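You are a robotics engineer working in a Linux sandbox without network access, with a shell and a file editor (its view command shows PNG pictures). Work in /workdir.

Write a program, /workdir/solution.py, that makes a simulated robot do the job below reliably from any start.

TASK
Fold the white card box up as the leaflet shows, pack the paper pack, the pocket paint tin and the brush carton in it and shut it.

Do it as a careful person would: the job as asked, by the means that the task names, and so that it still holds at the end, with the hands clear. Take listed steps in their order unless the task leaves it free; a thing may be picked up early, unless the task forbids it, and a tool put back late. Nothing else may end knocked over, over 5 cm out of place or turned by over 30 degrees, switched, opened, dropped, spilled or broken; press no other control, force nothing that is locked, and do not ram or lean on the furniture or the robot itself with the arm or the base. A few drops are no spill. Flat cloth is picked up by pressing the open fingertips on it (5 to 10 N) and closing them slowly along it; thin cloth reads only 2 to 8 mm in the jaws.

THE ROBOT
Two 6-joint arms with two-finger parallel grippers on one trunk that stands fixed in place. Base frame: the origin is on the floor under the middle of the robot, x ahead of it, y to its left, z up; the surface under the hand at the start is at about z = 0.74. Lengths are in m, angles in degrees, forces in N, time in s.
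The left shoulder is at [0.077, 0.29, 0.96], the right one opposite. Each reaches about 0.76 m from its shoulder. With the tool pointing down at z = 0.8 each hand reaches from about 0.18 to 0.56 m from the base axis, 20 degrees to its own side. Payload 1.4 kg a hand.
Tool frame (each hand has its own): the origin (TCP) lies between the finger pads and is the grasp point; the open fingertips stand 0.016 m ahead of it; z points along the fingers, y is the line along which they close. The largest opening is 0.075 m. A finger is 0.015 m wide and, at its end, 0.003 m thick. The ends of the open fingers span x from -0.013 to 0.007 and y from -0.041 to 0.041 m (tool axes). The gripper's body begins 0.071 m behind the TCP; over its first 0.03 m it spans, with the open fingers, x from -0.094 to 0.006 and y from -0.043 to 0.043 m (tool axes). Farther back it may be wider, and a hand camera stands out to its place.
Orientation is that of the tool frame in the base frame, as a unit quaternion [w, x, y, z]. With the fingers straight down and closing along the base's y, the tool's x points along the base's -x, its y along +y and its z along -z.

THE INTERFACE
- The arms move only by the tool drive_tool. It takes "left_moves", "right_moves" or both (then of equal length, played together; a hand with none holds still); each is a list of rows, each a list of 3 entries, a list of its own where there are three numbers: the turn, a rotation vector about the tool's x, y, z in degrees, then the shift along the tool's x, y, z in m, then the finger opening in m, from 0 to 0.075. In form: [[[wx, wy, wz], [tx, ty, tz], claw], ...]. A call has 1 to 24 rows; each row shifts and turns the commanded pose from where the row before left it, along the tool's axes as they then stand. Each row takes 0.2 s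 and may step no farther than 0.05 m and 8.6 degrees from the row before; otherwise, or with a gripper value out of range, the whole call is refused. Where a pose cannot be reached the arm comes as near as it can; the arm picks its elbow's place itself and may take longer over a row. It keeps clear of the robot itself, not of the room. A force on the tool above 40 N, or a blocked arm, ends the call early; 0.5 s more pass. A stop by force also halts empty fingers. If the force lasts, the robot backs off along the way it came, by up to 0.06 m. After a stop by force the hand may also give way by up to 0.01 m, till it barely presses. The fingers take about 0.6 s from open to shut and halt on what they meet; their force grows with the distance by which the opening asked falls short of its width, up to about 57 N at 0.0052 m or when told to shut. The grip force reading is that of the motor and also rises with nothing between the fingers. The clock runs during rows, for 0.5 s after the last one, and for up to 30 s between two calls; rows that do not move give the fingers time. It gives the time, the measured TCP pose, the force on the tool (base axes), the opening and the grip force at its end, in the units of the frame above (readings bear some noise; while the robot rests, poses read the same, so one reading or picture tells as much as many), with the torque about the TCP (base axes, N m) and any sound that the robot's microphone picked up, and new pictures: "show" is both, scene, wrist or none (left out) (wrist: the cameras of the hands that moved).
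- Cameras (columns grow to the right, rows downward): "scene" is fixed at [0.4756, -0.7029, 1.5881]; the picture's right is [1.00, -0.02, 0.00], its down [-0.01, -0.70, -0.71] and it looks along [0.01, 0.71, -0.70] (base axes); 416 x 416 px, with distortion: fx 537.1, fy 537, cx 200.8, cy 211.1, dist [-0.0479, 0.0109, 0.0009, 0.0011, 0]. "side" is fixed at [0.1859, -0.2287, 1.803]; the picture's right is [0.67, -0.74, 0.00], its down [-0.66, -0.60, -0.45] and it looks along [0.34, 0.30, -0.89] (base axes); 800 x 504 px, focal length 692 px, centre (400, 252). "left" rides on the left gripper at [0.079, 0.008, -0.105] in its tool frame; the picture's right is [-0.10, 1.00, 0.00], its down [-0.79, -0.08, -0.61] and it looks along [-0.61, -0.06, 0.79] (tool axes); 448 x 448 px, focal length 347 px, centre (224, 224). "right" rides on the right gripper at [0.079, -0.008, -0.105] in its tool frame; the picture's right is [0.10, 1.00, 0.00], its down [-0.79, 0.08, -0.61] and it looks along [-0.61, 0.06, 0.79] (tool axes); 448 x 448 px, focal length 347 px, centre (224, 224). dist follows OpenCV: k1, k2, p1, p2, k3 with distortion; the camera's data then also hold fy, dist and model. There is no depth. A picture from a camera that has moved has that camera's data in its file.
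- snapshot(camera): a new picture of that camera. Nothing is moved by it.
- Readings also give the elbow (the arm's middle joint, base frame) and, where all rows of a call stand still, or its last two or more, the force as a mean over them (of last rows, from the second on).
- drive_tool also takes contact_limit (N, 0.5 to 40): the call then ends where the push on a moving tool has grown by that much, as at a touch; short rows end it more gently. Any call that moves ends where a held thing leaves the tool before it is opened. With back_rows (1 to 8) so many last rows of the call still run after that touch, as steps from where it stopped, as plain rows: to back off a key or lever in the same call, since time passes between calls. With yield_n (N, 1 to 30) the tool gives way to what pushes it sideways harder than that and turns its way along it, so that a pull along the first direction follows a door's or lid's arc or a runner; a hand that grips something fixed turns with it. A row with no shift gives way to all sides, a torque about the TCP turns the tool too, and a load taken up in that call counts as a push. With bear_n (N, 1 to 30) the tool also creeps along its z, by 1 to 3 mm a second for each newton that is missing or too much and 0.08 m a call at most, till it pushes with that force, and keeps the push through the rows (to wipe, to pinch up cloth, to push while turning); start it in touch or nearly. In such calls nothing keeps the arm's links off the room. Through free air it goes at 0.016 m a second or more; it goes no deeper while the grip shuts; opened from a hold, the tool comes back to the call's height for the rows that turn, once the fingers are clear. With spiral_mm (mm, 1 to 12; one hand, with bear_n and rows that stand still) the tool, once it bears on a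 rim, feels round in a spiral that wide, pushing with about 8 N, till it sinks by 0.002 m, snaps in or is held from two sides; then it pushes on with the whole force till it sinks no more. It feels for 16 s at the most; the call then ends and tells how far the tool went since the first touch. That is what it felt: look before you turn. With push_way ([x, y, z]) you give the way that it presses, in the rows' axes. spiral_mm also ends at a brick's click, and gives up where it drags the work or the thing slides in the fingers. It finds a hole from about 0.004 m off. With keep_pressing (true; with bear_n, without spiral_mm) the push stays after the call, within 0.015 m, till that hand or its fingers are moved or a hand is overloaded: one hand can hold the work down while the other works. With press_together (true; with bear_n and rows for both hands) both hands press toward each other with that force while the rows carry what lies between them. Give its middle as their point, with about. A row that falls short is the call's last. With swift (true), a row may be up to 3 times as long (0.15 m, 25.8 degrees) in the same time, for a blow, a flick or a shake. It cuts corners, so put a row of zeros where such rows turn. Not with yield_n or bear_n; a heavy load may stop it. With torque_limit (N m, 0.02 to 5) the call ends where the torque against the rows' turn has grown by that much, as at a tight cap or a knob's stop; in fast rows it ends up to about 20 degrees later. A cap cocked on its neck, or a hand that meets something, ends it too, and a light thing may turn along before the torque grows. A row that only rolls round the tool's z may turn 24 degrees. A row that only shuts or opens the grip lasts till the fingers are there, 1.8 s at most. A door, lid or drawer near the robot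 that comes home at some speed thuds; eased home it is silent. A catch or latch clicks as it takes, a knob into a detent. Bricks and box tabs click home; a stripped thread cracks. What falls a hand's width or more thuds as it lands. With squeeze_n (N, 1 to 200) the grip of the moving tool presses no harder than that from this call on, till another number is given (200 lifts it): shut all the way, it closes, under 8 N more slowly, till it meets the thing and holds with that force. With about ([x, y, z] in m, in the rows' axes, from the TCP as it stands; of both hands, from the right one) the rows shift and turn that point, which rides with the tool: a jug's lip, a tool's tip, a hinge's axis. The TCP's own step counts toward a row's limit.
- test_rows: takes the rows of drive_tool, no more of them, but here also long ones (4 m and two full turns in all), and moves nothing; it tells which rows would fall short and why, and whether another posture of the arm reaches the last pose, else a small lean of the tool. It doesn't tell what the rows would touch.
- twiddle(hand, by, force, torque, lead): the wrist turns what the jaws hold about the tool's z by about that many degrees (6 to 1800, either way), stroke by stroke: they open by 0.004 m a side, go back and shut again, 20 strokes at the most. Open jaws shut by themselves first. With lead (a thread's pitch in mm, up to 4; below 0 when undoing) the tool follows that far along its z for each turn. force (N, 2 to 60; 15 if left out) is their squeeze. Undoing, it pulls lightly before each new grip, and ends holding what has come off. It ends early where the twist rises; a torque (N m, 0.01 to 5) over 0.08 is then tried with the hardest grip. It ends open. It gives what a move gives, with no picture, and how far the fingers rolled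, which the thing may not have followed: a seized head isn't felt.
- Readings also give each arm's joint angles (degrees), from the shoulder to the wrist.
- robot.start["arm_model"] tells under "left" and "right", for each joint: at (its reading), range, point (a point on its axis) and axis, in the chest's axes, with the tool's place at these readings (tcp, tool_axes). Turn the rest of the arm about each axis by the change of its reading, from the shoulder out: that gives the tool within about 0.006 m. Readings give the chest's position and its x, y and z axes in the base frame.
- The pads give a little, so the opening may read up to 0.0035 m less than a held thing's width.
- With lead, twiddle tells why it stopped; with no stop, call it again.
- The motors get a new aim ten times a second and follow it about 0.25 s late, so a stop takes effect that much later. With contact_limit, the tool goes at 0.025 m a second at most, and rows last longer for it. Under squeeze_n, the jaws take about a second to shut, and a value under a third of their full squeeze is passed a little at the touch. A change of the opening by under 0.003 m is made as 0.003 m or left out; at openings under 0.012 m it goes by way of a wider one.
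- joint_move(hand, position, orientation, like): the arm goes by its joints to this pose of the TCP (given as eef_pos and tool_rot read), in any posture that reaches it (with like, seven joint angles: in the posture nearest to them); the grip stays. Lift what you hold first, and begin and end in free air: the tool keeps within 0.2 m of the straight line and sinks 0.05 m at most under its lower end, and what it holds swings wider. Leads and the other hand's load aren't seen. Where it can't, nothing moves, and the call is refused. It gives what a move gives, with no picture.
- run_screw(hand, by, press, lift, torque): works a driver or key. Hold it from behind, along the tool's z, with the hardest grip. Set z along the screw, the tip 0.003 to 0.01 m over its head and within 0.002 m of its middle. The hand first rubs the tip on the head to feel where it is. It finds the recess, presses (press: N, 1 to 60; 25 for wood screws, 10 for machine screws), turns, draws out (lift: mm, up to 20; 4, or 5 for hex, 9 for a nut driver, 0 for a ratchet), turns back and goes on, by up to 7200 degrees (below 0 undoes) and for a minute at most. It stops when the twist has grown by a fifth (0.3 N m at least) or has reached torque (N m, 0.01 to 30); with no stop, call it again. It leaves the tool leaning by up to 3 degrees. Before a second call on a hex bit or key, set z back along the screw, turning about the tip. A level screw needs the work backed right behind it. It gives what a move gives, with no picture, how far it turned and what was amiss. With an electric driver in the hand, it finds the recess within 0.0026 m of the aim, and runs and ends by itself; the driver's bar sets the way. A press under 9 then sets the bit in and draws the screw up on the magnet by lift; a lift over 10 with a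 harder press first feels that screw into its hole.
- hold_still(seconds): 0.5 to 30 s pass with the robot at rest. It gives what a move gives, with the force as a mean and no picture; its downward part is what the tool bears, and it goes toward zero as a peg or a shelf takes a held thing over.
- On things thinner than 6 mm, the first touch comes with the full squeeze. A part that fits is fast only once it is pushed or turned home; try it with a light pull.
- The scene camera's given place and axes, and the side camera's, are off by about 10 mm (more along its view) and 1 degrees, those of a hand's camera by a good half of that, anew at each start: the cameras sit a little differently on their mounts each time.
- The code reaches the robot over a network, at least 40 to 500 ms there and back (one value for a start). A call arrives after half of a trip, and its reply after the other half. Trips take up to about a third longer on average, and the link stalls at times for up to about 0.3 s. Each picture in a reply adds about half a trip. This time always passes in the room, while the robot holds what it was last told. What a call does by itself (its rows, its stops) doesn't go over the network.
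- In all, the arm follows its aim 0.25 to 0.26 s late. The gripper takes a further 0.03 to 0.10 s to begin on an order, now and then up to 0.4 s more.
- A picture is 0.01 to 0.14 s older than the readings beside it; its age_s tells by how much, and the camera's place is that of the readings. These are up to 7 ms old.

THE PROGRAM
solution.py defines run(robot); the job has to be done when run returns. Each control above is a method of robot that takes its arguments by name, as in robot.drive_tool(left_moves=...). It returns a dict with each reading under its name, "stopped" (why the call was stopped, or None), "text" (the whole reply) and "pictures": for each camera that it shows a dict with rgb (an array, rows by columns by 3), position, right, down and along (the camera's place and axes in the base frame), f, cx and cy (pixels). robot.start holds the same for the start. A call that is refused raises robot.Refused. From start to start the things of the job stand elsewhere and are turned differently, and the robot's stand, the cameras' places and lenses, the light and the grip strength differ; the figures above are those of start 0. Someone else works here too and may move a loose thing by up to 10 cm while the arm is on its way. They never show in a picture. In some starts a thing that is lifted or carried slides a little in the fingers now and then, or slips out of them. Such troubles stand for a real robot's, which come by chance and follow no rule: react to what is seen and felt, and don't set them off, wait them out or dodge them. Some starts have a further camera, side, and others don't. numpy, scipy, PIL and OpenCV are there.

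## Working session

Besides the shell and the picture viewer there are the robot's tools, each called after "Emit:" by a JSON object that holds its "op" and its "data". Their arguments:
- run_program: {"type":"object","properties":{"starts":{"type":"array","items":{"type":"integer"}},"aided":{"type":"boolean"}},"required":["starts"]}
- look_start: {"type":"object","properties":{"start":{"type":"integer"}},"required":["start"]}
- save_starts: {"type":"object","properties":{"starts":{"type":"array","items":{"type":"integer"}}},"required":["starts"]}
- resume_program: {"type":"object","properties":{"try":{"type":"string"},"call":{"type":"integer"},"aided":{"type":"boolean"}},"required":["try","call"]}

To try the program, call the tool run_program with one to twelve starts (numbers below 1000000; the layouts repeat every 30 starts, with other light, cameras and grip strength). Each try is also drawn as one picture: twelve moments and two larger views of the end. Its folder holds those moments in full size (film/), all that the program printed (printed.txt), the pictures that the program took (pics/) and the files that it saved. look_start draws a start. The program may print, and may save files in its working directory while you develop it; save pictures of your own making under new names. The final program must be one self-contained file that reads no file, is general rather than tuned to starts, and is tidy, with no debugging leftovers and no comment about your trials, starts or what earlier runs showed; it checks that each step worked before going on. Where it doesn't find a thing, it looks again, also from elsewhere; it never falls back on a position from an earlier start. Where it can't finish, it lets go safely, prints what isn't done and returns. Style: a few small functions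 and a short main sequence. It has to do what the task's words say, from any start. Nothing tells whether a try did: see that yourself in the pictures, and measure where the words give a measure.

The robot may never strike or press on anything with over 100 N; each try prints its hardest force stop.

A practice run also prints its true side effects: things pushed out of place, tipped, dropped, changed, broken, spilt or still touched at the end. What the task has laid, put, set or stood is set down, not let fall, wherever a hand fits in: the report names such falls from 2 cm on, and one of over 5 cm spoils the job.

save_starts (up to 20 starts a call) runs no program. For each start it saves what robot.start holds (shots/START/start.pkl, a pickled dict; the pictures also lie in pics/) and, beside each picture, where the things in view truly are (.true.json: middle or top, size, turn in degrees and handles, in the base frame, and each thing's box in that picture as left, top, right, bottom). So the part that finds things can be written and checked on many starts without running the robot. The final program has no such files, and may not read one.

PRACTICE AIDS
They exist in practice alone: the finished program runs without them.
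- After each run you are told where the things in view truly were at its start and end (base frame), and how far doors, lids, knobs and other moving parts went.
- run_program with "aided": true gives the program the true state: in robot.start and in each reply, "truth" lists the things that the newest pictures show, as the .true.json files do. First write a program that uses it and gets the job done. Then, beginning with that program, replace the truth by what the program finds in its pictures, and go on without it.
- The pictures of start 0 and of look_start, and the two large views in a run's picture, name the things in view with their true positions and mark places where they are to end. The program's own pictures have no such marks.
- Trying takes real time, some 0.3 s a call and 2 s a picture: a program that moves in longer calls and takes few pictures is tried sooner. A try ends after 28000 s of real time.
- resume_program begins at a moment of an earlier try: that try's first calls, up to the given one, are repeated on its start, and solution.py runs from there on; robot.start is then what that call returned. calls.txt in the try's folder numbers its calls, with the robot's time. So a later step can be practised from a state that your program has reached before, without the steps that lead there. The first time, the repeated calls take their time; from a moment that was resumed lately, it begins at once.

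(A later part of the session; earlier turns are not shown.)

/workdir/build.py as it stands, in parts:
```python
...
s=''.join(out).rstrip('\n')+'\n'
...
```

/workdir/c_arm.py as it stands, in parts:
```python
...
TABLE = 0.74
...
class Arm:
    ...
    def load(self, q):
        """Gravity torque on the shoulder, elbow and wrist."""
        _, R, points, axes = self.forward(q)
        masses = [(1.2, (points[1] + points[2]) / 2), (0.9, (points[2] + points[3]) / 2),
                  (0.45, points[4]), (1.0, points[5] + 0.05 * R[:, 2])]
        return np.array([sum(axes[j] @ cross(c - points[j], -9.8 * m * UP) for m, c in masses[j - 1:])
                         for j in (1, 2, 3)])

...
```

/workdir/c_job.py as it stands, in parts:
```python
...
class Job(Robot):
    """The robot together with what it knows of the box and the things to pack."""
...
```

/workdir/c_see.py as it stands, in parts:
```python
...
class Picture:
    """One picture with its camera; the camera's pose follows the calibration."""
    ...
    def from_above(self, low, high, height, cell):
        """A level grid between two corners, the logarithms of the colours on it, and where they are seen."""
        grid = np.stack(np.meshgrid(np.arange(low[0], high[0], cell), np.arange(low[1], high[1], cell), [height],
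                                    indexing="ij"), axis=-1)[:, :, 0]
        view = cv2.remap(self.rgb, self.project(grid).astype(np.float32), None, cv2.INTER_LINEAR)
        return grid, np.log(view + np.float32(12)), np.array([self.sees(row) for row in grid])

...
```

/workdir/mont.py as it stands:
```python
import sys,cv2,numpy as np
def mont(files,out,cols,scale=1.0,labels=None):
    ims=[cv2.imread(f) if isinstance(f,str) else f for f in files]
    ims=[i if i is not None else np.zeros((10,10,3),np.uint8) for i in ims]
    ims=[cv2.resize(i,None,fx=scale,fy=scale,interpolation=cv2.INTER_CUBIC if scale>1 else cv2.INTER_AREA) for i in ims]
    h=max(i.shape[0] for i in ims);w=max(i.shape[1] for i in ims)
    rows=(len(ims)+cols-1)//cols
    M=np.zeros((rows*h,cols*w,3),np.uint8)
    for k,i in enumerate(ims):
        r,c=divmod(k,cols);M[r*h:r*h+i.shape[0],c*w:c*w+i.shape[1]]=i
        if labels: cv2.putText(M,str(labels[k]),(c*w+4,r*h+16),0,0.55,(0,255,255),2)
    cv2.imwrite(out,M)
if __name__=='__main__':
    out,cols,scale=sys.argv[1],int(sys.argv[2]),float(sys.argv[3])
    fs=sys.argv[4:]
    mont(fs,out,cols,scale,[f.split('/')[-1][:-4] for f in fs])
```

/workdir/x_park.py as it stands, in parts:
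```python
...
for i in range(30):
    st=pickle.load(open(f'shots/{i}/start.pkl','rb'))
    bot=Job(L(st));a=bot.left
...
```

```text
truly, at the start (base frame, m): white card box middle [0.448, 0.217, 0.741], turned 25.0 degrees; paper pack middle [0.453, -0.08, 0.748], turned 85.0 degrees; white card box inside top [0.448, 0.218, 0.743], turned 25.0 degrees; pocket paint tin middle [0.339, -0.091, 0.749], turned -176.0 degrees; brush carton middle [0.568, -0.048, 0.748], turned 17.0 degrees; white card box left side middle [0.347, 0.17, 0.741], turned to 0.0 degrees (shut 90.0, open 0.0); white card box left back ear middle [0.305, 0.263, 0.741], turned to 0.0 degrees (shut 90.0, open 0.0); white card box back wall middle [0.406, 0.309, 0.741], turned to -0.0 degrees (shut 90.0, open 0.0); white card box left front ear middle [0.389, 0.077, 0.741], turned to -0.0 degrees (shut 90.0, open 0.0); white card box left lid wing middle [0.273, 0.358, 0.741], turned to 0.0 degrees (shut 90.0, open 0.0); white card box front wall middle [0.491, 0.124, 0.741], turned to -0.0 degrees (shut 90.0, open 0.0); white card box lid middle [0.366, 0.397, 0.741], turned to 0.0 degrees (shut 90.0, open 0.0); white card box wall top middle [0.502, 0.098, 0.741], turned to -0.0 degrees (shut 90.0, open 0.0); white card box right side middle [0.55, 0.263, 0.741], turned to 0.0 degrees (shut 90.0, open 0.0); white card box inner wall middle [0.514, 0.073, 0.741], turned to -0.0 degrees (shut 90.0, open 0.0); white card box right back ear middle [0.508, 0.355, 0.741], turned to 0.0 degrees (shut 90.0, open 0.0)
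truly, at the end (base frame, m): white card box middle [0.41, 0.147, 0.741], turned -1.0 degrees; paper pack middle [0.387, 0.182, 0.751], turned -1.0 degrees; pocket paint tin middle [0.385, 0.123, 0.752], turned 179.0 degrees; brush carton middle [0.459, 0.149, 0.751], turned -92.0 degrees; white card box left back ear middle [0.353, 0.221, 0.767], turned to 89.9 degrees (shut 90.0, open 0.0); brass thumb nut middle [0.319, 0.75, 0.746], turned -90.0 degrees; white card box back wall middle [0.412, 0.224, 0.767], turned to 88.0 degrees (shut 90.0, open 0.0); white card box left lid wing middle [0.328, 0.152, 0.771], turned to 90.1 degrees (shut 90.0, open 0.0); white page block middle [0.484, 0.716, 0.801], turned 0.0 degrees; white card box left side middle [0.323, 0.149, 0.767], turned to 89.5 degrees (shut 90.0, open 0.0); white card box right back ear middle [0.47, 0.217, 0.767], turned to 93.4 degrees (shut 90.0, open 0.0); white card box lid middle [0.41, 0.153, 0.791], turned to 92.8 degrees (shut 90.0, open 0.0)
truly, parts that move: white card box left side turns from 90 (shut) to 0 (open) degrees: 0 at the start, 0 to 138 on the way, 89.5 at the end; white card box left back ear turns from 90 (shut) to 0 (open) degrees: 0 at the start, -7 to 160.1 on the way, 89.9 at the end; white card box back wall turns from 90 (shut) to 0 (open) degrees: -0 at the start, -1.5 to 90.5 on the way, 88 at the end; white card box left front ear turns from 90 (shut) to 0 (open) degrees: -0 at the start, -7.1 to 154.1 on the way, 89.6 at the end; white card box left lid wing turns from 90 (shut) to 0 (open) degrees: 0 at the start, 0 to 155.3 on the way, 90.1 at the end; white card box front wall turns from 90 (shut) to 0 (open) degrees: -0 at the start, -0.2 to 91.2 on the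 way, 89.6 at the end; white card box lid turns from 90 (shut) to 0 (open) degrees: 0 at the start, -0.9 to 92.8 on the way, 92.8 at the end; white card box wall top turns from 90 (shut) to 0 (open) degrees: -0 at the start, -0.1 to 84.7 on the way, 78.6 at the end
The box is folded, packed and shut.

start 214: the program ran to its end; ended at 1378 s after 648 calls; force stops 0; side effects: none; picture: runs/116_start214/film.png
truly, at the start (base frame, m): white card box middle [0.435, 0.203, 0.741], turned 10.0 degrees; paper pack middle [0.315, -0.061, 0.748], turned -128.0 degrees; white card box inside top [0.435, 0.205, 0.743], turned 10.0 degrees; pocket paint tin middle [0.248, -0.205, 0.749], turned -55.0 degrees; brush carton middle [0.45, -0.212, 0.748], turned -170.0 degrees; white card box left side middle [0.325, 0.184, 0.741], turned to 0.0 degrees (shut 90.0, open 0.0); white card box left front ear middle [0.342, 0.083, 0.741], turned to -0.0 degrees (shut 90.0, open 0.0); white card box left back ear middle [0.309, 0.284, 0.741], turned to 0.0 degrees (shut 90.0, open 0.0); white card box inner wall middle [0.462, 0.047, 0.741], turned to 0.0 degrees (shut 90.0, open 0.0); white card box front wall middle [0.452, 0.103, 0.741], turned to -0.0 degrees (shut 90.0, open 0.0); white card box wall top middle [0.457, 0.075, 0.741], turned to -0.0 degrees (shut 90.0, open 0.0); white card box back wall middle [0.418, 0.303, 0.741], turned to -0.0 degrees (shut 90.0, open 0.0); white card box left lid wing middle [0.302, 0.385, 0.741], turned to 0.0 degrees (shut 90.0, open 0.0); white card box right side middle [0.545, 0.222, 0.741], turned to 0.0 degrees (shut 90.0, open 0.0); white card box lid middle [0.402, 0.399, 0.741], turned to 0.0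 degrees (shut 90.0, open 0.0); white card box right front ear middle [0.562, 0.121, 0.741], turned to -0.0 degrees (shut 90.0, open 0.0)
truly, at the end (base frame, m): white card box middle [0.411, 0.145, 0.741], turned -1.0 degrees; white card box inside top [0.411, 0.147, 0.743], turned -1.0 degrees; pocket paint tin middle [0.39, 0.121, 0.752], turned 0.0 degrees; brush carton middle [0.462, 0.15, 0.751], turned 88.0 degrees; white page block middle [0.434, 0.616, 0.801], turned 0.0 degrees; blue divider middle [0.44, 0.661, 0.801], turned 0.0 degrees; white card box left back ear middle [0.354, 0.22, 0.767], turned to 89.6 degrees (shut 90.0, open 0.0); brown page block middle [0.434, 0.704, 0.801], turned 0.0 degrees; slotted block middle [0.434, 0.66, 0.753], turned -90.0 degrees; white card box back wall middle [0.412, 0.222, 0.767], turned to 90.0 degrees (shut 90.0, open 0.0); white card box left lid wing middle [0.328, 0.15, 0.769], turned to 87.9 degrees (shut 90.0, open 0.0); white card box left side middle [0.324, 0.147, 0.767], turned to 89.5 degrees (shut 90.0, open 0.0); white card box right back ear middle [0.471, 0.217, 0.767], turned to 89.6 degrees (shut 90.0, open 0.0); white card box lid middle [0.411, 0.15, 0.788], turned to 92.6 degrees (shut 90.0, open 0.0)
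truly, parts that move: white card box left side turns from 90 (shut) to 0 (open) degrees: 0 at the start, 0 to 135.4 on the way, 89.5 at the end; white card box left front ear turns from 90 (shut) to 0 (open) degrees: -0 at the start, -2.1 to 154.1 on the way, 89.6 at the end; white card box left back ear turns from 90 (shut) to 0 (open) degrees: 0 at the start, -2 to 159.8 on the way, 89.6 at the end; white card box inner wall turns from 90 (shut) to 0 (open) degrees: 0 at the start, 0 to 123.5 on the way, 101 at the end; white card box front wall turns from 90 (shut) to 0 (open) degrees: -0 at the start, -0.7 to 90.7 on the way, 89.6 at the end; white card box wall top turns from 90 (shut) to 0 (open) degrees: -0 at the start, -0.1 to 83.3 on the way, 78 at the end; white card box back wall turns from 90 (shut) to 0 (open) degrees: -0 at the start, -3.6 to 90.5 on the way, 90 at the end; white card box left lid wing turns from 90 (shut) to 0 (open) degrees: 0 at the start, 0 to 152.1 on the way, 87.9 at the end
The box is folded, packed and shut.

start 215: the program ran to its end; ended at 1201 s after 628 calls; force stops 0; side effects: none; picture: runs/116_start215/film.png
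truly, at the start (base frame, m): white card box middle [0.391, 0.192, 0.741], turned 7.0 degrees; paper pack middle [0.422, -0.097, 0.748], turned 174.0 degrees; white card box inside top [0.391, 0.194, 0.743], turned 7.0 degrees; pocket paint tin middle [0.295, -0.016, 0.749], turned -99.0 degrees; brush carton middle [0.48, -0.009, 0.748], turned 22.0 degrees; white card box left side middle [0.28, 0.179, 0.741], turned to 0.0 degrees (shut 90.0, open 0.0); white card box left back ear middle [0.269, 0.279, 0.741], turned to 0.0 degrees (shut 90.0, open 0.0); white card box back wall middle [0.379, 0.293, 0.741], turned to -0.0 degrees (shut 90.0, open 0.0); white card box inner wall middle [0.41, 0.035, 0.741], turned to -0.0 degrees (shut 90.0, open 0.0); white card box left lid wing middle [0.267, 0.38, 0.741], turned to 0.0 degrees (shut 90.0, open 0.0); white card box left front ear middle [0.293, 0.077, 0.741], turned to -0.0 degrees (shut 90.0, open 0.0); white card box front wall middle [0.403, 0.091, 0.741], turned to -0.0 degrees (shut 90.0, open 0.0); white card box lid middle [0.368, 0.389, 0.741], turned to 0.0 degrees (shut 90.0, open 0.0); white card box wall top middle [0.407, 0.063, 0.741], turned to -0.0 degrees (shut 90.0, open 0.0); white card box right side middle [0.502, 0.205, 0.741], turned to 0.0 degrees (shut 90.0, open 0.0); white card box right back ear middle [0.49, 0.306, 0.741], turned to 0.0 degrees (shut 90.0, open 0.0)
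truly, at the end (base frame, m): white card box middle [0.406, 0.151, 0.741], turned 1.0 degrees; paper pack middle [0.385, 0.184, 0.751], turned -179.0 degrees; pocket paint tin middle [0.386, 0.122, 0.752], turned -179.0 degrees; brush carton middle [0.456, 0.152, 0.751], turned -88.0 degrees; white card box left back ear middle [0.346, 0.223, 0.767], turned to 90.2 degrees (shut 90.0, open 0.0); white card box back wall middle [0.405, 0.229, 0.767], turned to 87.5 degrees (shut 90.0, open 0.0); white card box left lid wing middle [0.323, 0.154, 0.773], turned to 87.9 degrees (shut 90.0, open 0.0); white card box left side middle [0.32, 0.15, 0.767], turned to 89.7 degrees (shut 90.0, open 0.0); white page block middle [0.484, 0.716, 0.801], turned 0.0 degrees; white card box right back ear middle [0.463, 0.226, 0.767], turned to 90.4 degrees (shut 90.0, open 0.0); white card box lid middle [0.406, 0.159, 0.792], turned to 92.3 degrees (shut 90.0, open 0.0); blue divider middle [0.49, 0.761, 0.801], turned 0.0 degrees
truly, parts that move: white card box left side turns from 90 (shut) to 0 (open) degrees: 0 at the start, 0 to 137.5 on the way, 89.7 at the end; white card box left back ear turns from 90 (shut) to 0 (open) degrees: 0 at the start, -6 to 160.3 on the way, 90.2 at the end; white card box back wall turns from 90 (shut) to 0 (open) degrees: -0 at the start, -3 to 90.5 on the way, 87.5 at the end; white card box inner wall turns from 90 (shut) to 0 (open) degrees: -0 at the start, -0 to 124 on the way, 96.5 at the end; white card box left lid wing turns from 90 (shut) to 0 (open) degrees: 0 at the start, 0 to 152.1 on the way, 87.9 at the end; white card box left front ear turns from 90 (shut) to 0 (open) degrees: -0 at the start, -6 to 154.1 on the way,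 89.6 at the end; white card box front wall turns from 90 (shut) to 0 (open) degrees: -0 at the start, -0.5 to 91.5 on the way, 89.5 at the end; white card box lid turns from 90 (shut) to 0 (open) degrees: 0 at the start, -0.7 to 95 on the way, 92.3 at the end
The box is folded, packed and shut.

start 216: the program ran to its end; ended at 1482 s after 623 calls; force stops 0; side effects: none; picture: runs/116_start216/film.png
truly, at the start (base frame, m): white card box middle [0.404, 0.084, 0.741], turned 2.0 degrees; paper pack middle [0.381, -0.217, 0.748], turned 167.0 degrees; white card box inside top [0.404, 0.086, 0.743], turned 2.0 degrees; pocket paint tin middle [0.246, -0.172, 0.749], turned -12.0 degrees; brush carton middle [0.505, -0.221, 0.748], turned 44.0 degrees; white card box left side middle [0.292, 0.079, 0.741], turned to 0.0 degrees (shut 90.0, open 0.0); white card box left back ear middle [0.288, 0.18, 0.741], turned to 0.0 degrees (shut 90.0, open 0.0); white card box back wall middle [0.4, 0.186, 0.741], turned to -0.0 degrees (shut 90.0, open 0.0); white card box left front ear middle [0.297, -0.023, 0.741], turned to -0.0 degrees (shut 90.0, open 0.0); white card box left lid wing middle [0.294, 0.281, 0.741], turned to 0.0 degrees (shut 90.0, open 0.0); white card box front wall middle [0.408, -0.018, 0.741], turned to -0.0 degrees (shut 90.0, open 0.0); white card box lid middle [0.395, 0.282, 0.741], turned to 0.0 degrees (shut 90.0, open 0.0); white card box wall top middle [0.409, -0.046, 0.741], turned to -0.0 degrees (shut 90.0, open 0.0); white card box right side middle [0.515, 0.089, 0.741], turned to 0.0 degrees (shut 90.0, open 0.0); white card box right back ear middle [0.511, 0.19, 0.741], turned to 0.0 degrees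 (shut 90.0, open 0.0); white card box inner wall middle [0.41, -0.074, 0.741], turned to -0.0 degrees (shut 90.0, open 0.0)
truly, at the end (base frame, m): white card box middle [0.416, 0.149, 0.741], turned -1.0 degrees; paper pack middle [0.392, 0.186, 0.751], turned 179.0 degrees; pocket paint tin middle [0.391, 0.123, 0.752], turned -1.0 degrees; brush carton middle [0.463, 0.148, 0.751], turned -91.0 degrees; white page block middle [0.434, 0.566, 0.801], turned 0.0 degrees; blue divider middle [0.44, 0.611, 0.801], turned 0.0 degrees; brown page block middle [0.434, 0.654, 0.801], turned 0.0 degrees; slotted block middle [0.434, 0.61, 0.753], turned -90.0 degrees; white card box left back ear middle [0.359, 0.224, 0.767], turned to 89.9 degrees (shut 90.0, open 0.0); white card box back wall middle [0.418, 0.227, 0.767], turned to 87.6 degrees (shut 90.0, open 0.0); white card box left lid wing middle [0.334, 0.155, 0.771], turned to 87.9 degrees (shut 90.0, open 0.0); white card box left side middle [0.33, 0.151, 0.767], turned to 89.7 degrees (shut 90.0, open 0.0); white card box lid middle [0.417, 0.156, 0.79], turned to 93.3 degrees (shut 90.0, open 0.0); white card box right back ear middle [0.476, 0.221, 0.767], turned to 90.5 degrees (shut 90.0, open 0.0)
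truly, parts that move: white card box left side turns from 90 (shut) to 0 (open) degrees: 0 at the start, 0 to 137.6 on the way, 89.7 at the end; white card box left back ear turns from 90 (shut) to 0 (open) degrees: 0 at the start, -6.3 to 159.9 on the way, 89.9 at the end; white card box back wall turns from 90 (shut) to 0 (open) degrees: -0 at the start, -1.3 to 90.5 on the way, 87.6 at the end; white card box left front ear turns from 90 (shut) to 0 (open) degrees: -0 at the start, -6.4 to 154.8 on the way, 89.6 at the end; white card box left lid wing turns from 90 (shut) to 0 (open) degrees: 0 at the start, 0 to 149.1 on the way, 87.9 at the end; white card box front wall turns from 90 (shut) to 0 (open) degrees: -0 at the start, -0.9 to 91.4 on the way, 89.5 at the end; white card box lid turns from 90 (shut) to 0 (open) degrees: 0 at the start, -0.8 to 95 on the way, 93.3 at the end; white card box wall top turns from 90 (shut) to 0 (open) degrees: -0 at the start, -0.1 to 89.2 on the way, 84.2 at the end
The box is folded, packed and shut.

start 217: the program ran to its end; ended at 1494 s after 690 calls; force stops 1, the hardest at 40 N; side effects: none; picture: runs/116_start217/film.png
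truly, at the start (base frame, m): white card box middle [0.442, 0.29, 0.741], turned 141.0 degrees; paper pack middle [0.483, -0.062, 0.748], turned 162.0 degrees; white card box inside top [0.441, 0.289, 0.743], turned 141.0 degrees; pocket paint tin middle [0.327, -0.148, 0.749], turned 128.0 degrees; brush carton middle [0.609, -0.11, 0.748], turned 85.0 degrees; white card box right back ear middle [0.292, 0.281, 0.741], turned to 0.0 degrees (shut 90.0, open 0.0); white card box right lid wing middle [0.237, 0.197, 0.741], turned to 0.0 degrees (shut 90.0, open 0.0); white card box back wall middle [0.379, 0.211, 0.741], turned to -0.0 degrees (shut 90.0, open 0.0); white card box lid middle [0.318, 0.136, 0.741], turned to 0.0 degrees (shut 90.0, open 0.0); white card box right side middle [0.355, 0.36, 0.741], turned to 0.0 degrees (shut 90.0, open 0.0); white card box lid flap middle [0.261, 0.064, 0.741], turned to 0.0 degrees (shut 90.0, open 0.0); white card box left back ear middle [0.466, 0.142, 0.741], turned to 0.0 degrees (shut 90.0, open 0.0); white card box left lid wing middle [0.395, 0.07, 0.741], turned to 0.0 degrees (shut 90.0, open 0.0); white card box left side middle [0.529, 0.22, 0.741], turned to -0.0 degrees (shut 90.0, open 0.0); white card box right front ear middle [0.42, 0.44, 0.741], turned to -0.0 degrees (shut 90.0, open 0.0); white card box front wall middle [0.506, 0.37, 0.741], turned to -0.0 degrees (shut 90.0, open 0.0)
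truly, at the end (base frame, m): white card box middle [0.419, 0.114, 0.741], turned 3.0 degrees; paper pack middle [0.39, 0.124, 0.751], turned -169.0 degrees; white card box inside top [0.419, 0.116, 0.743], turned 3.0 degrees; pocket paint tin middle [0.401, 0.074, 0.752], turned -170.0 degrees; brush carton middle [0.483, 0.106, 0.751], turned -98.0 degrees; white card box lid flap middle [0.409, 0.338, 0.878], turned to -6.7 degrees (shut 90.0, open 0.0); white card box left lid wing middle [0.331, 0.265, 0.819], turned to 91.9 degrees (shut 90.0, open 0.0); brass thumb nut middle [0.319, 0.7, 0.746], turned -90.0 degrees; white card box lid middle [0.411, 0.282, 0.805], turned to 47.2 degrees (shut 90.0, open 0.0); brass thumb nut middle [0.319, 0.76, 0.746], turned -90.0 degrees; white page block middle [0.484, 0.666, 0.801], turned 0.0 degrees; white card box left back ear middle [0.357, 0.184, 0.767], turned to 91.6 degrees (shut 90.0, open 0.0); white card box right lid wing middle [0.495, 0.273, 0.819], turned to 87.0 degrees (shut 90.0, open 0.0); blue divider middle [0.49, 0.711, 0.801], turned 0.0 degrees; white card box back wall middle [0.414, 0.216, 0.744], turned to 6.8 degrees (shut 90.0, open 0.0); slotted block middle [0.484, 0.71, 0.753], turned -90.0 degrees
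truly, parts that move: white card box right back ear turns from 90 (shut) to 0 (open) degrees: 0 at the start, -7.8 to 163.2 on the way, 93.5 at the end; white card box right lid wing turns from 90 (shut) to 0 (open) degrees: 0 at the start, 0 to 154 on the way, 87 at the end; white card box back wall turns from 90 (shut) to 0 (open) degrees: -0 at the start, -1.9 to 74.1 on the way, 6.8 at the end; white card box lid turns from 90 (shut) to 0 (open) degrees: 0 at the start, -2.5 to 114.3 on the way, 47.2 at the end; white card box right side turns from 90 (shut) to 0 (open) degrees: 0 at the start, 0 to 138.3 on the way, 89 at the end; white card box lid flap turns from 90 (shut) to 0 (open) degrees: 0 at the start, -49.6 to 104.3 on the way, -6.7 at the end; white card box left back ear turns from 90 (shut) to 0 (open) degrees: 0 at the start, -0.1 to 159.8 on the way, 91.6 at the end; white card box left lid wing turns from 90 (shut) to 0 (open) degrees: 0 at the start, 0 to 157.9 on the way, 91.9 at the end
Trouble: the lid does not stay shut
Trouble: the box is not to be seen
Trouble: the box is not to be seen
Not done: shut the box

start 218: the program ran to its end; ended at 1397 s after 686 calls; force stops 1, the hardest at 40 N; side effects: kit brush on the floor; kit brush was dropped, not set down; picture: runs/116_start218/film.png
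truly, at the start (base frame, m): white card box middle [0.443, 0.182, 0.741], turned 10.0 degrees; paper pack middle [0.426, -0.094, 0.748], turned -82.0 degrees; white card box inside top [0.442, 0.183, 0.743], turned 10.0 degrees; pocket paint tin middle [0.323, -0.041, 0.749], turned -122.0 degrees; brush carton middle [0.584, -0.065, 0.748], turned 116.0 degrees; white card box left side middle [0.333, 0.162, 0.741], turned to 0.0 degrees (shut 90.0, open 0.0); white card box left front ear middle [0.351, 0.061, 0.741], turned to -0.0 degrees (shut 90.0, open 0.0); white card box left back ear middle [0.315, 0.262, 0.741], turned to 0.0 degrees (shut 90.0, open 0.0); white card box inner wall middle [0.47, 0.026, 0.741], turned to 0.0 degrees (shut 90.0, open 0.0); white card box front wall middle [0.46, 0.081, 0.741], turned to -0.0 degrees (shut 90.0, open 0.0); white card box wall top middle [0.465, 0.054, 0.741], turned to -0.0 degrees (shut 90.0, open 0.0); white card box back wall middle [0.425, 0.282, 0.741], turned to -0.0 degrees (shut 90.0, open 0.0); white card box left lid wing middle [0.308, 0.362, 0.741], turned to 0.0 degrees (shut 90.0, open 0.0); white card box right side middle [0.553, 0.201, 0.741], turned to 0.0 degrees (shut 90.0, open 0.0); white card box lid middle [0.408, 0.377, 0.741], turned to 0.0 degrees (shut 90.0, open 0.0); white card box right front ear middle [0.57, 0.1, 0.741], turned to -0.0 degrees (shut 90.0, open 0.0)
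truly, at the end (base frame, m): white card box middle [0.41, 0.185, 0.741], turned -3.0 degrees; paper pack middle [0.386, 0.222, 0.751], turned 177.0 degrees; white card box inside top [0.41, 0.187, 0.743], turned -3.0 degrees; pocket paint tin middle [0.384, 0.16, 0.752], turned 177.0 degrees; brush carton middle [0.433, -0.279, 0.008], turned -86.0 degrees; white card box left lid wing middle [0.337, 0.39, 0.761], turned to 87.4 degrees (shut 90.0, open 0.0); white card box lid flap middle [0.423, 0.465, 0.759], turned to 59.3 degrees (shut 90.0, open 0.0); white card box lid middle [0.419, 0.383, 0.741], turned to -0.0 degrees (shut 90.0, open 0.0); white card box left back ear middle [0.355, 0.262, 0.767], turned to 88.6 degrees (shut 90.0, open 0.0); white card box back wall middle [0.415, 0.287, 0.741], turned to 0.0 degrees (shut 90.0, open 0.0); white card box left side middle [0.323, 0.189, 0.767], turned to 88.9 degrees (shut 90.0, open 0.0); white card box right lid wing middle [0.502, 0.382, 0.761], turned to 88.9 degrees (shut 90.0, open 0.0); brass thumb nut middle [0.319, 0.75, 0.746], turned -90.0 degrees; white card box right back ear middle [0.472, 0.254, 0.767], turned to 93.2 degrees (shut 90.0, open 0.0); white page block middle [0.484, 0.716, 0.801], turned 0.0 degrees; blue divider middle [0.49, 0.761, 0.801], turned 0.0 degrees
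truly, parts that move: white card box left side turns from 90 (shut) to 0 (open) degrees: 0 at the start, 0 to 134.3 on the way, 88.9 at the end; white card box left front ear turns from 90 (shut) to 0 (open) degrees: -0 at the start, -1.2 to 154 on the way, 89.6 at the end; white card box left back ear turns from 90 (shut) to 0 (open) degrees: 0 at the start, -0.6 to 160 on the way, 88.6 at the end; white card box inner wall turns from 90 (shut) to 0 (open) degrees: 0 at the start, 0 to 123.5 on the way, 93.6 at the end; white card box front wall turns from 90 (shut) to 0 (open) degrees: -0 at the start, -1.8 to 90.9 on the way, 89.4 at the end; white card box wall top turns from 90 (shut) to 0 (open) degrees: -0 at the start, -0 to 87.6 on the way, 85.5 at the end; white card box back wall turns from 90 (shut) to 0 (open) degrees: -0 at the start, -1.4 to 1.1 on the way, 0 at the end; white card box left lid wing turns from 90 (shut) to 0 (open) degrees: 0 at the start, 0 to 149.9 on the way, 87.4 at the end
Trouble: the brush carton is not to be seen
Trouble: the brush carton is not to be seen
Trouble: the brush carton is not to be seen
Not done: pack the brush carton, shut the box

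start 219: the program ran to its end; ended at 1295 s after 623 calls; force stops 0; side effects: none; picture: runs/116_start219/film.png
truly, at the start (base frame, m): white card box middle [0.425, 0.239, 0.741], turned 24.0 degrees; paper pack middle [0.473, -0.033, 0.748], turned -101.0 degrees; white card box inside top [0.424, 0.241, 0.743], turned 24.0 degrees; pocket paint tin middle [0.459, -0.133, 0.749], turned -178.0 degrees; brush carton middle [0.588, -0.001, 0.748], turned 91.0 degrees; white card box left side middle [0.323, 0.193, 0.741], turned to 0.0 degrees (shut 90.0, open 0.0); white card box left back ear middle [0.282, 0.286, 0.741], turned to 0.0 degrees (shut 90.0, open 0.0); white card box left front ear middle [0.365, 0.1, 0.741], turned to -0.0 degrees (shut 90.0, open 0.0); white card box back wall middle [0.384, 0.332, 0.741], turned to -0.0 degrees (shut 90.0, open 0.0); white card box front wall middle [0.467, 0.146, 0.741], turned to -0.0 degrees (shut 90.0, open 0.0); white card box wall top middle [0.478, 0.12, 0.741], turned to -0.0 degrees (shut 90.0, open 0.0); white card box left lid wing middle [0.251, 0.381, 0.741], turned to 0.0 degrees (shut 90.0, open 0.0); white card box inner wall middle [0.49, 0.095, 0.741], turned to 0.0 degrees (shut 90.0, open 0.0); white card box lid middle [0.344, 0.42, 0.741], turned to 0.0 degrees (shut 90.0, open 0.0); white card box right side middle [0.527, 0.285, 0.741], turned to -0.0 degrees (shut 90.0, open 0.0); white card box right back ear middle [0.486, 0.377, 0.741], turned to 0.0 degrees (shut 90.0, open 0.0)
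truly, at the end (base frame, m): white card box middle [0.403, 0.145, 0.741], turned 2.0 degrees; paper pack middle [0.381, 0.181, 0.751], turned -179.0 degrees; white card box inside top [0.403, 0.146, 0.743], turned 2.0 degrees; pocket paint tin middle [0.382, 0.12, 0.752], turned -177.0 degrees; brush carton middle [0.45, 0.146, 0.751], turned -88.0 degrees; white card box left back ear middle [0.343, 0.216, 0.767], turned to 89.6 degrees (shut 90.0, open 0.0); brass thumb nut middle [0.319, 0.75, 0.746], turned -90.0 degrees; white card box back wall middle [0.401, 0.222, 0.767], turned to 87.6 degrees (shut 90.0, open 0.0); white card box left lid wing middle [0.321, 0.147, 0.77], turned to 88.9 degrees (shut 90.0, open 0.0); white page block middle [0.484, 0.716, 0.801], turned 0.0 degrees; white card box left side middle [0.317, 0.142, 0.767], turned to 89.7 degrees (shut 90.0, open 0.0); white card box right back ear middle [0.46, 0.22, 0.767], turned to 89.7 degrees (shut 90.0, open 0.0); white card box lid middle [0.403, 0.152, 0.789], turned to 94.4 degrees (shut 90.0, open 0.0); blue divider middle [0.49, 0.761, 0.801], turned 0.0 degrees
truly, parts that move: white card box left side turns from 90 (shut) to 0 (open) degrees: 0 at the start, 0 to 136.1 on the way, 89.7 at the end; white card box left back ear turns from 90 (shut) to 0 (open) degrees: 0 at the start, -3.2 to 160.2 on the way, 89.6 at the end; white card box left front ear turns from 90 (shut) to 0 (open) degrees: -0 at the start, -3.2 to 153.7 on the way, 89.6 at the end; white card box back wall turns from 90 (shut) to 0 (open) degrees: -0 at the start, -1 to 90.6 on the way, 87.6 at the end; white card box front wall turns from 90 (shut) to 0 (open) degrees: -0 at the start, -2.2 to 91.6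 on the way, 89.6 at the end; white card box wall top turns from 90 (shut) to 0 (open) degrees: -0 at the start, -0.1 to 83.8 on the way, 78.5 at the end; white card box left lid wing turns from 90 (shut) to 0 (open) degrees: 0 at the start, 0 to 153.9 on the way, 88.9 at the end; white card box inner wall turns from 90 (shut) to 0 (open) degrees: 0 at the start, 0 to 123.4 on the way, 100.5 at the end
The box is folded, packed and shut.

start 220: the program ran to its end; ended at 1179 s after 589 calls; force stops 0; side effects: none; picture: runs/116_start220/film.png
truly, at the start (base frame, m): white card box middle [0.391, 0.192, 0.741], turned -25.0 degrees; paper pack middle [0.427, -0.098, 0.748], turned -151.0 degrees; white card box inside top [0.392, 0.194, 0.743], turned -25.0 degrees; pocket paint tin middle [0.3, -0.127, 0.749], turned -124.0 degrees; brush carton middle [0.561, -0.11, 0.748], turned 144.0 degrees; white card box left side middle [0.29, 0.239, 0.741], turned to -0.0 degrees (shut 90.0, open 0.0); white card box left front ear middle [0.247, 0.146, 0.741], turned to -0.0 degrees (shut 90.0, open 0.0); white card box front wall middle [0.349, 0.1, 0.741], turned to -0.0 degrees (shut 90.0, open 0.0); white card box left back ear middle [0.333, 0.331, 0.741], turned to 0.0 degrees (shut 90.0, open 0.0); white card box back wall middle [0.434, 0.285, 0.741], turned to -0.0 degrees (shut 90.0, open 0.0); white card box wall top middle [0.337, 0.074, 0.741], turned to -0.0 degrees (shut 90.0, open 0.0); white card box inner wall middle [0.325, 0.049, 0.741], turned to 0.0 degrees (shut 90.0, open 0.0); white card box right side middle [0.493, 0.145, 0.741], turned to 0.0 degrees (shut 90.0, open 0.0); white card box right front ear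 middle [0.45, 0.052, 0.741], turned to -0.0 degrees (shut 90.0, open 0.0); white card box right back ear middle [0.535, 0.237, 0.741], turned to 0.0 degrees (shut 90.0, open 0.0); white card box left lid wing middle [0.384, 0.417, 0.741], turned to 0.0 degrees (shut 90.0, open 0.0)
truly, at the end (base frame, m): white card box middle [0.394, 0.148, 0.741], turned 0.0 degrees; paper pack middle [0.372, 0.186, 0.751], turned 180.0 degrees; pocket paint tin middle [0.371, 0.123, 0.752], turned 180.0 degrees; brush carton middle [0.444, 0.155, 0.751], turned 90.0 degrees; brass thumb nut middle [0.319, 0.7, 0.746], turned -90.0 degrees; white card box left back ear middle [0.335, 0.221, 0.767], turned to 89.7 degrees (shut 90.0, open 0.0); white card box back wall middle [0.394, 0.224, 0.767], turned to 90.1 degrees (shut 90.0, open 0.0); white page block middle [0.484, 0.666, 0.801], turned 0.0 degrees; white card box left lid wing middle [0.311, 0.151, 0.769], turned to 87.9 degrees (shut 90.0, open 0.0); white card box left side middle [0.307, 0.148, 0.767], turned to 89.5 degrees (shut 90.0, open 0.0); blue divider middle [0.49, 0.711, 0.801], turned 0.0 degrees; white card box right back ear middle [0.453, 0.22, 0.767], turned to 91.6 degrees (shut 90.0, open 0.0); white card box lid middle [0.394, 0.153, 0.788], turned to 92.5 degrees (shut 90.0, open 0.0); slotted block middle [0.484, 0.71, 0.753], turned -90.0 degrees; brown page block middle [0.484, 0.754, 0.801], turned 0.0 degrees
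truly, parts that move: white card box left side turns from 90 (shut) to 0 (open) degrees: -0 at the start, -0 to 135.7 on the way, 89.5 at the end; white card box left front ear turns from 90 (shut) to 0 (open) degrees: -0 at the start, -2.6 to 154.4 on the way, 89.6 at the end; white card box front wall turns from 90 (shut) to 0 (open) degrees: -0 at the start, -1.2 to 91.4 on the way, 89.5 at the end; white card box left back ear turns from 90 (shut) to 0 (open) degrees: 0 at the start, -2.6 to 160.2 on the way, 89.7 at the end; white card box back wall turns from 90 (shut) to 0 (open) degrees: -0 at the start, -1.2 to 90.5 on the way, 90.1 at the end; white card box wall top turns from 90 (shut) to 0 (open) degrees: -0 at the start, -0.1 to 86 on the way, 81.1 at the end; white card box inner wall turns from 90 (shut) to 0 (open) degrees: 0 at the start, 0 to 124.3 on the way, 98 at the end; white card box right side turns from 90 (shut) to 0 (open) degrees: 0 at the start, 0 to 139.8 on the way, 89.6 at the end
The box is folded, packed and shut.

start 221: the program ran to its end; ended at 1253 s after 584 calls; force stops 0; side effects: none; picture: runs/116_start221/film.png
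truly, at the start (base frame, m): white card box middle [0.421, 0.153, 0.741], turned -10.0 degrees; paper pack middle [0.46, -0.205, 0.748], turned 109.0 degrees; white card box inside top [0.421, 0.154, 0.743], turned -10.0 degrees; pocket paint tin middle [0.306, -0.154, 0.749], turned -74.0 degrees; brush carton middle [0.62, -0.094, 0.748], turned 22.0 degrees; white card box left side middle [0.311, 0.171, 0.741], turned to 0.0 degrees (shut 90.0, open 0.0); white card box left front ear middle [0.294, 0.07, 0.741], turned to -0.0 degrees (shut 90.0, open 0.0); white card box front wall middle [0.404, 0.052, 0.741], turned to -0.0 degrees (shut 90.0, open 0.0); white card box wall top middle [0.399, 0.024, 0.741], turned to -0.0 degrees (shut 90.0, open 0.0); white card box inner wall middle [0.395, -0.003, 0.741], turned to 0.0 degrees (shut 90.0, open 0.0); white card box left back ear middle [0.328, 0.271, 0.741], turned to 0.0 degrees (shut 90.0, open 0.0); white card box back wall middle [0.438, 0.253, 0.741], turned to -0.0 degrees (shut 90.0, open 0.0); white card box right front ear middle [0.514, 0.033, 0.741], turned to -0.0 degrees (shut 90.0, open 0.0); white card box right side middle [0.531, 0.134, 0.741], turned to 0.0 degrees (shut 90.0, open 0.0); white card box left lid wing middle [0.355, 0.368, 0.741], turned to 0.0 degrees (shut 90.0, open 0.0); white card box right back ear middle [0.548, 0.234, 0.741], turned to 0.0 degrees (shut 90.0, open 0.0)
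truly, at the end (base frame, m): white card box middle [0.399, 0.153, 0.741], turned 1.0 degrees; paper pack middle [0.375, 0.189, 0.751], turned -179.0 degrees; white card box inside top [0.399, 0.155, 0.743], turned 1.0 degrees; pocket paint tin middle [0.378, 0.127, 0.752], turned -177.0 degrees; brush carton middle [0.447, 0.153, 0.751], turned -89.0 degrees; white card box left back ear middle [0.339, 0.226, 0.767], turned to 89.6 degrees (shut 90.0, open 0.0); white page block middle [0.484, 0.616, 0.801], turned 0.0 degrees; white card box back wall middle [0.398, 0.23, 0.767], turned to 90.0 degrees (shut 90.0, open 0.0); blue divider middle [0.49, 0.661, 0.801], turned 0.0 degrees; white card box left lid wing middle [0.316, 0.155, 0.769], turned to 87.9 degrees (shut 90.0, open 0.0); white card box left side middle [0.312, 0.152, 0.767], turned to 89.5 degrees (shut 90.0, open 0.0); slotted block middle [0.484, 0.66, 0.753], turned -90.0 degrees; white card box right back ear middle [0.457, 0.228, 0.767], turned to 89.6 degrees (shut 90.0, open 0.0); white card box lid middle [0.399, 0.158, 0.788], turned to 92.6 degrees (shut 90.0, open 0.0)
truly, parts that move: white card box left side turns from 90 (shut) to 0 (open) degrees: 0 at the start, 0 to 136.5 on the way, 89.5 at the end; white card box left front ear turns from 90 (shut) to 0 (open) degrees: -0 at the start, -4 to 153.9 on the way, 89.6 at the end; white card box front wall turns from 90 (shut) to 0 (open) degrees: -0 at the start, -1.2 to 90.8 on the way, 89.5 at the end; white card box wall top turns from 90 (shut) to 0 (open) degrees: -0 at the start, -0.1 to 85.3 on the way, 79.6 at the end; white card box inner wall turns from 90 (shut) to 0 (open) degrees: 0 at the start, 0 to 122.8 on the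 way, 99.5 at the end; white card box left back ear turns from 90 (shut) to 0 (open) degrees: 0 at the start, -4 to 160.5 on the way, 89.6 at the end; white card box back wall turns from 90 (shut) to 0 (open) degrees: -0 at the start, -1.2 to 90.5 on the way, 90 at the end; white card box right front ear turns from 90 (shut) to 0 (open) degrees: -0 at the start, -13.3 to 152.1 on the way, 89.6 at the end
The box is folded, packed and shut.
```

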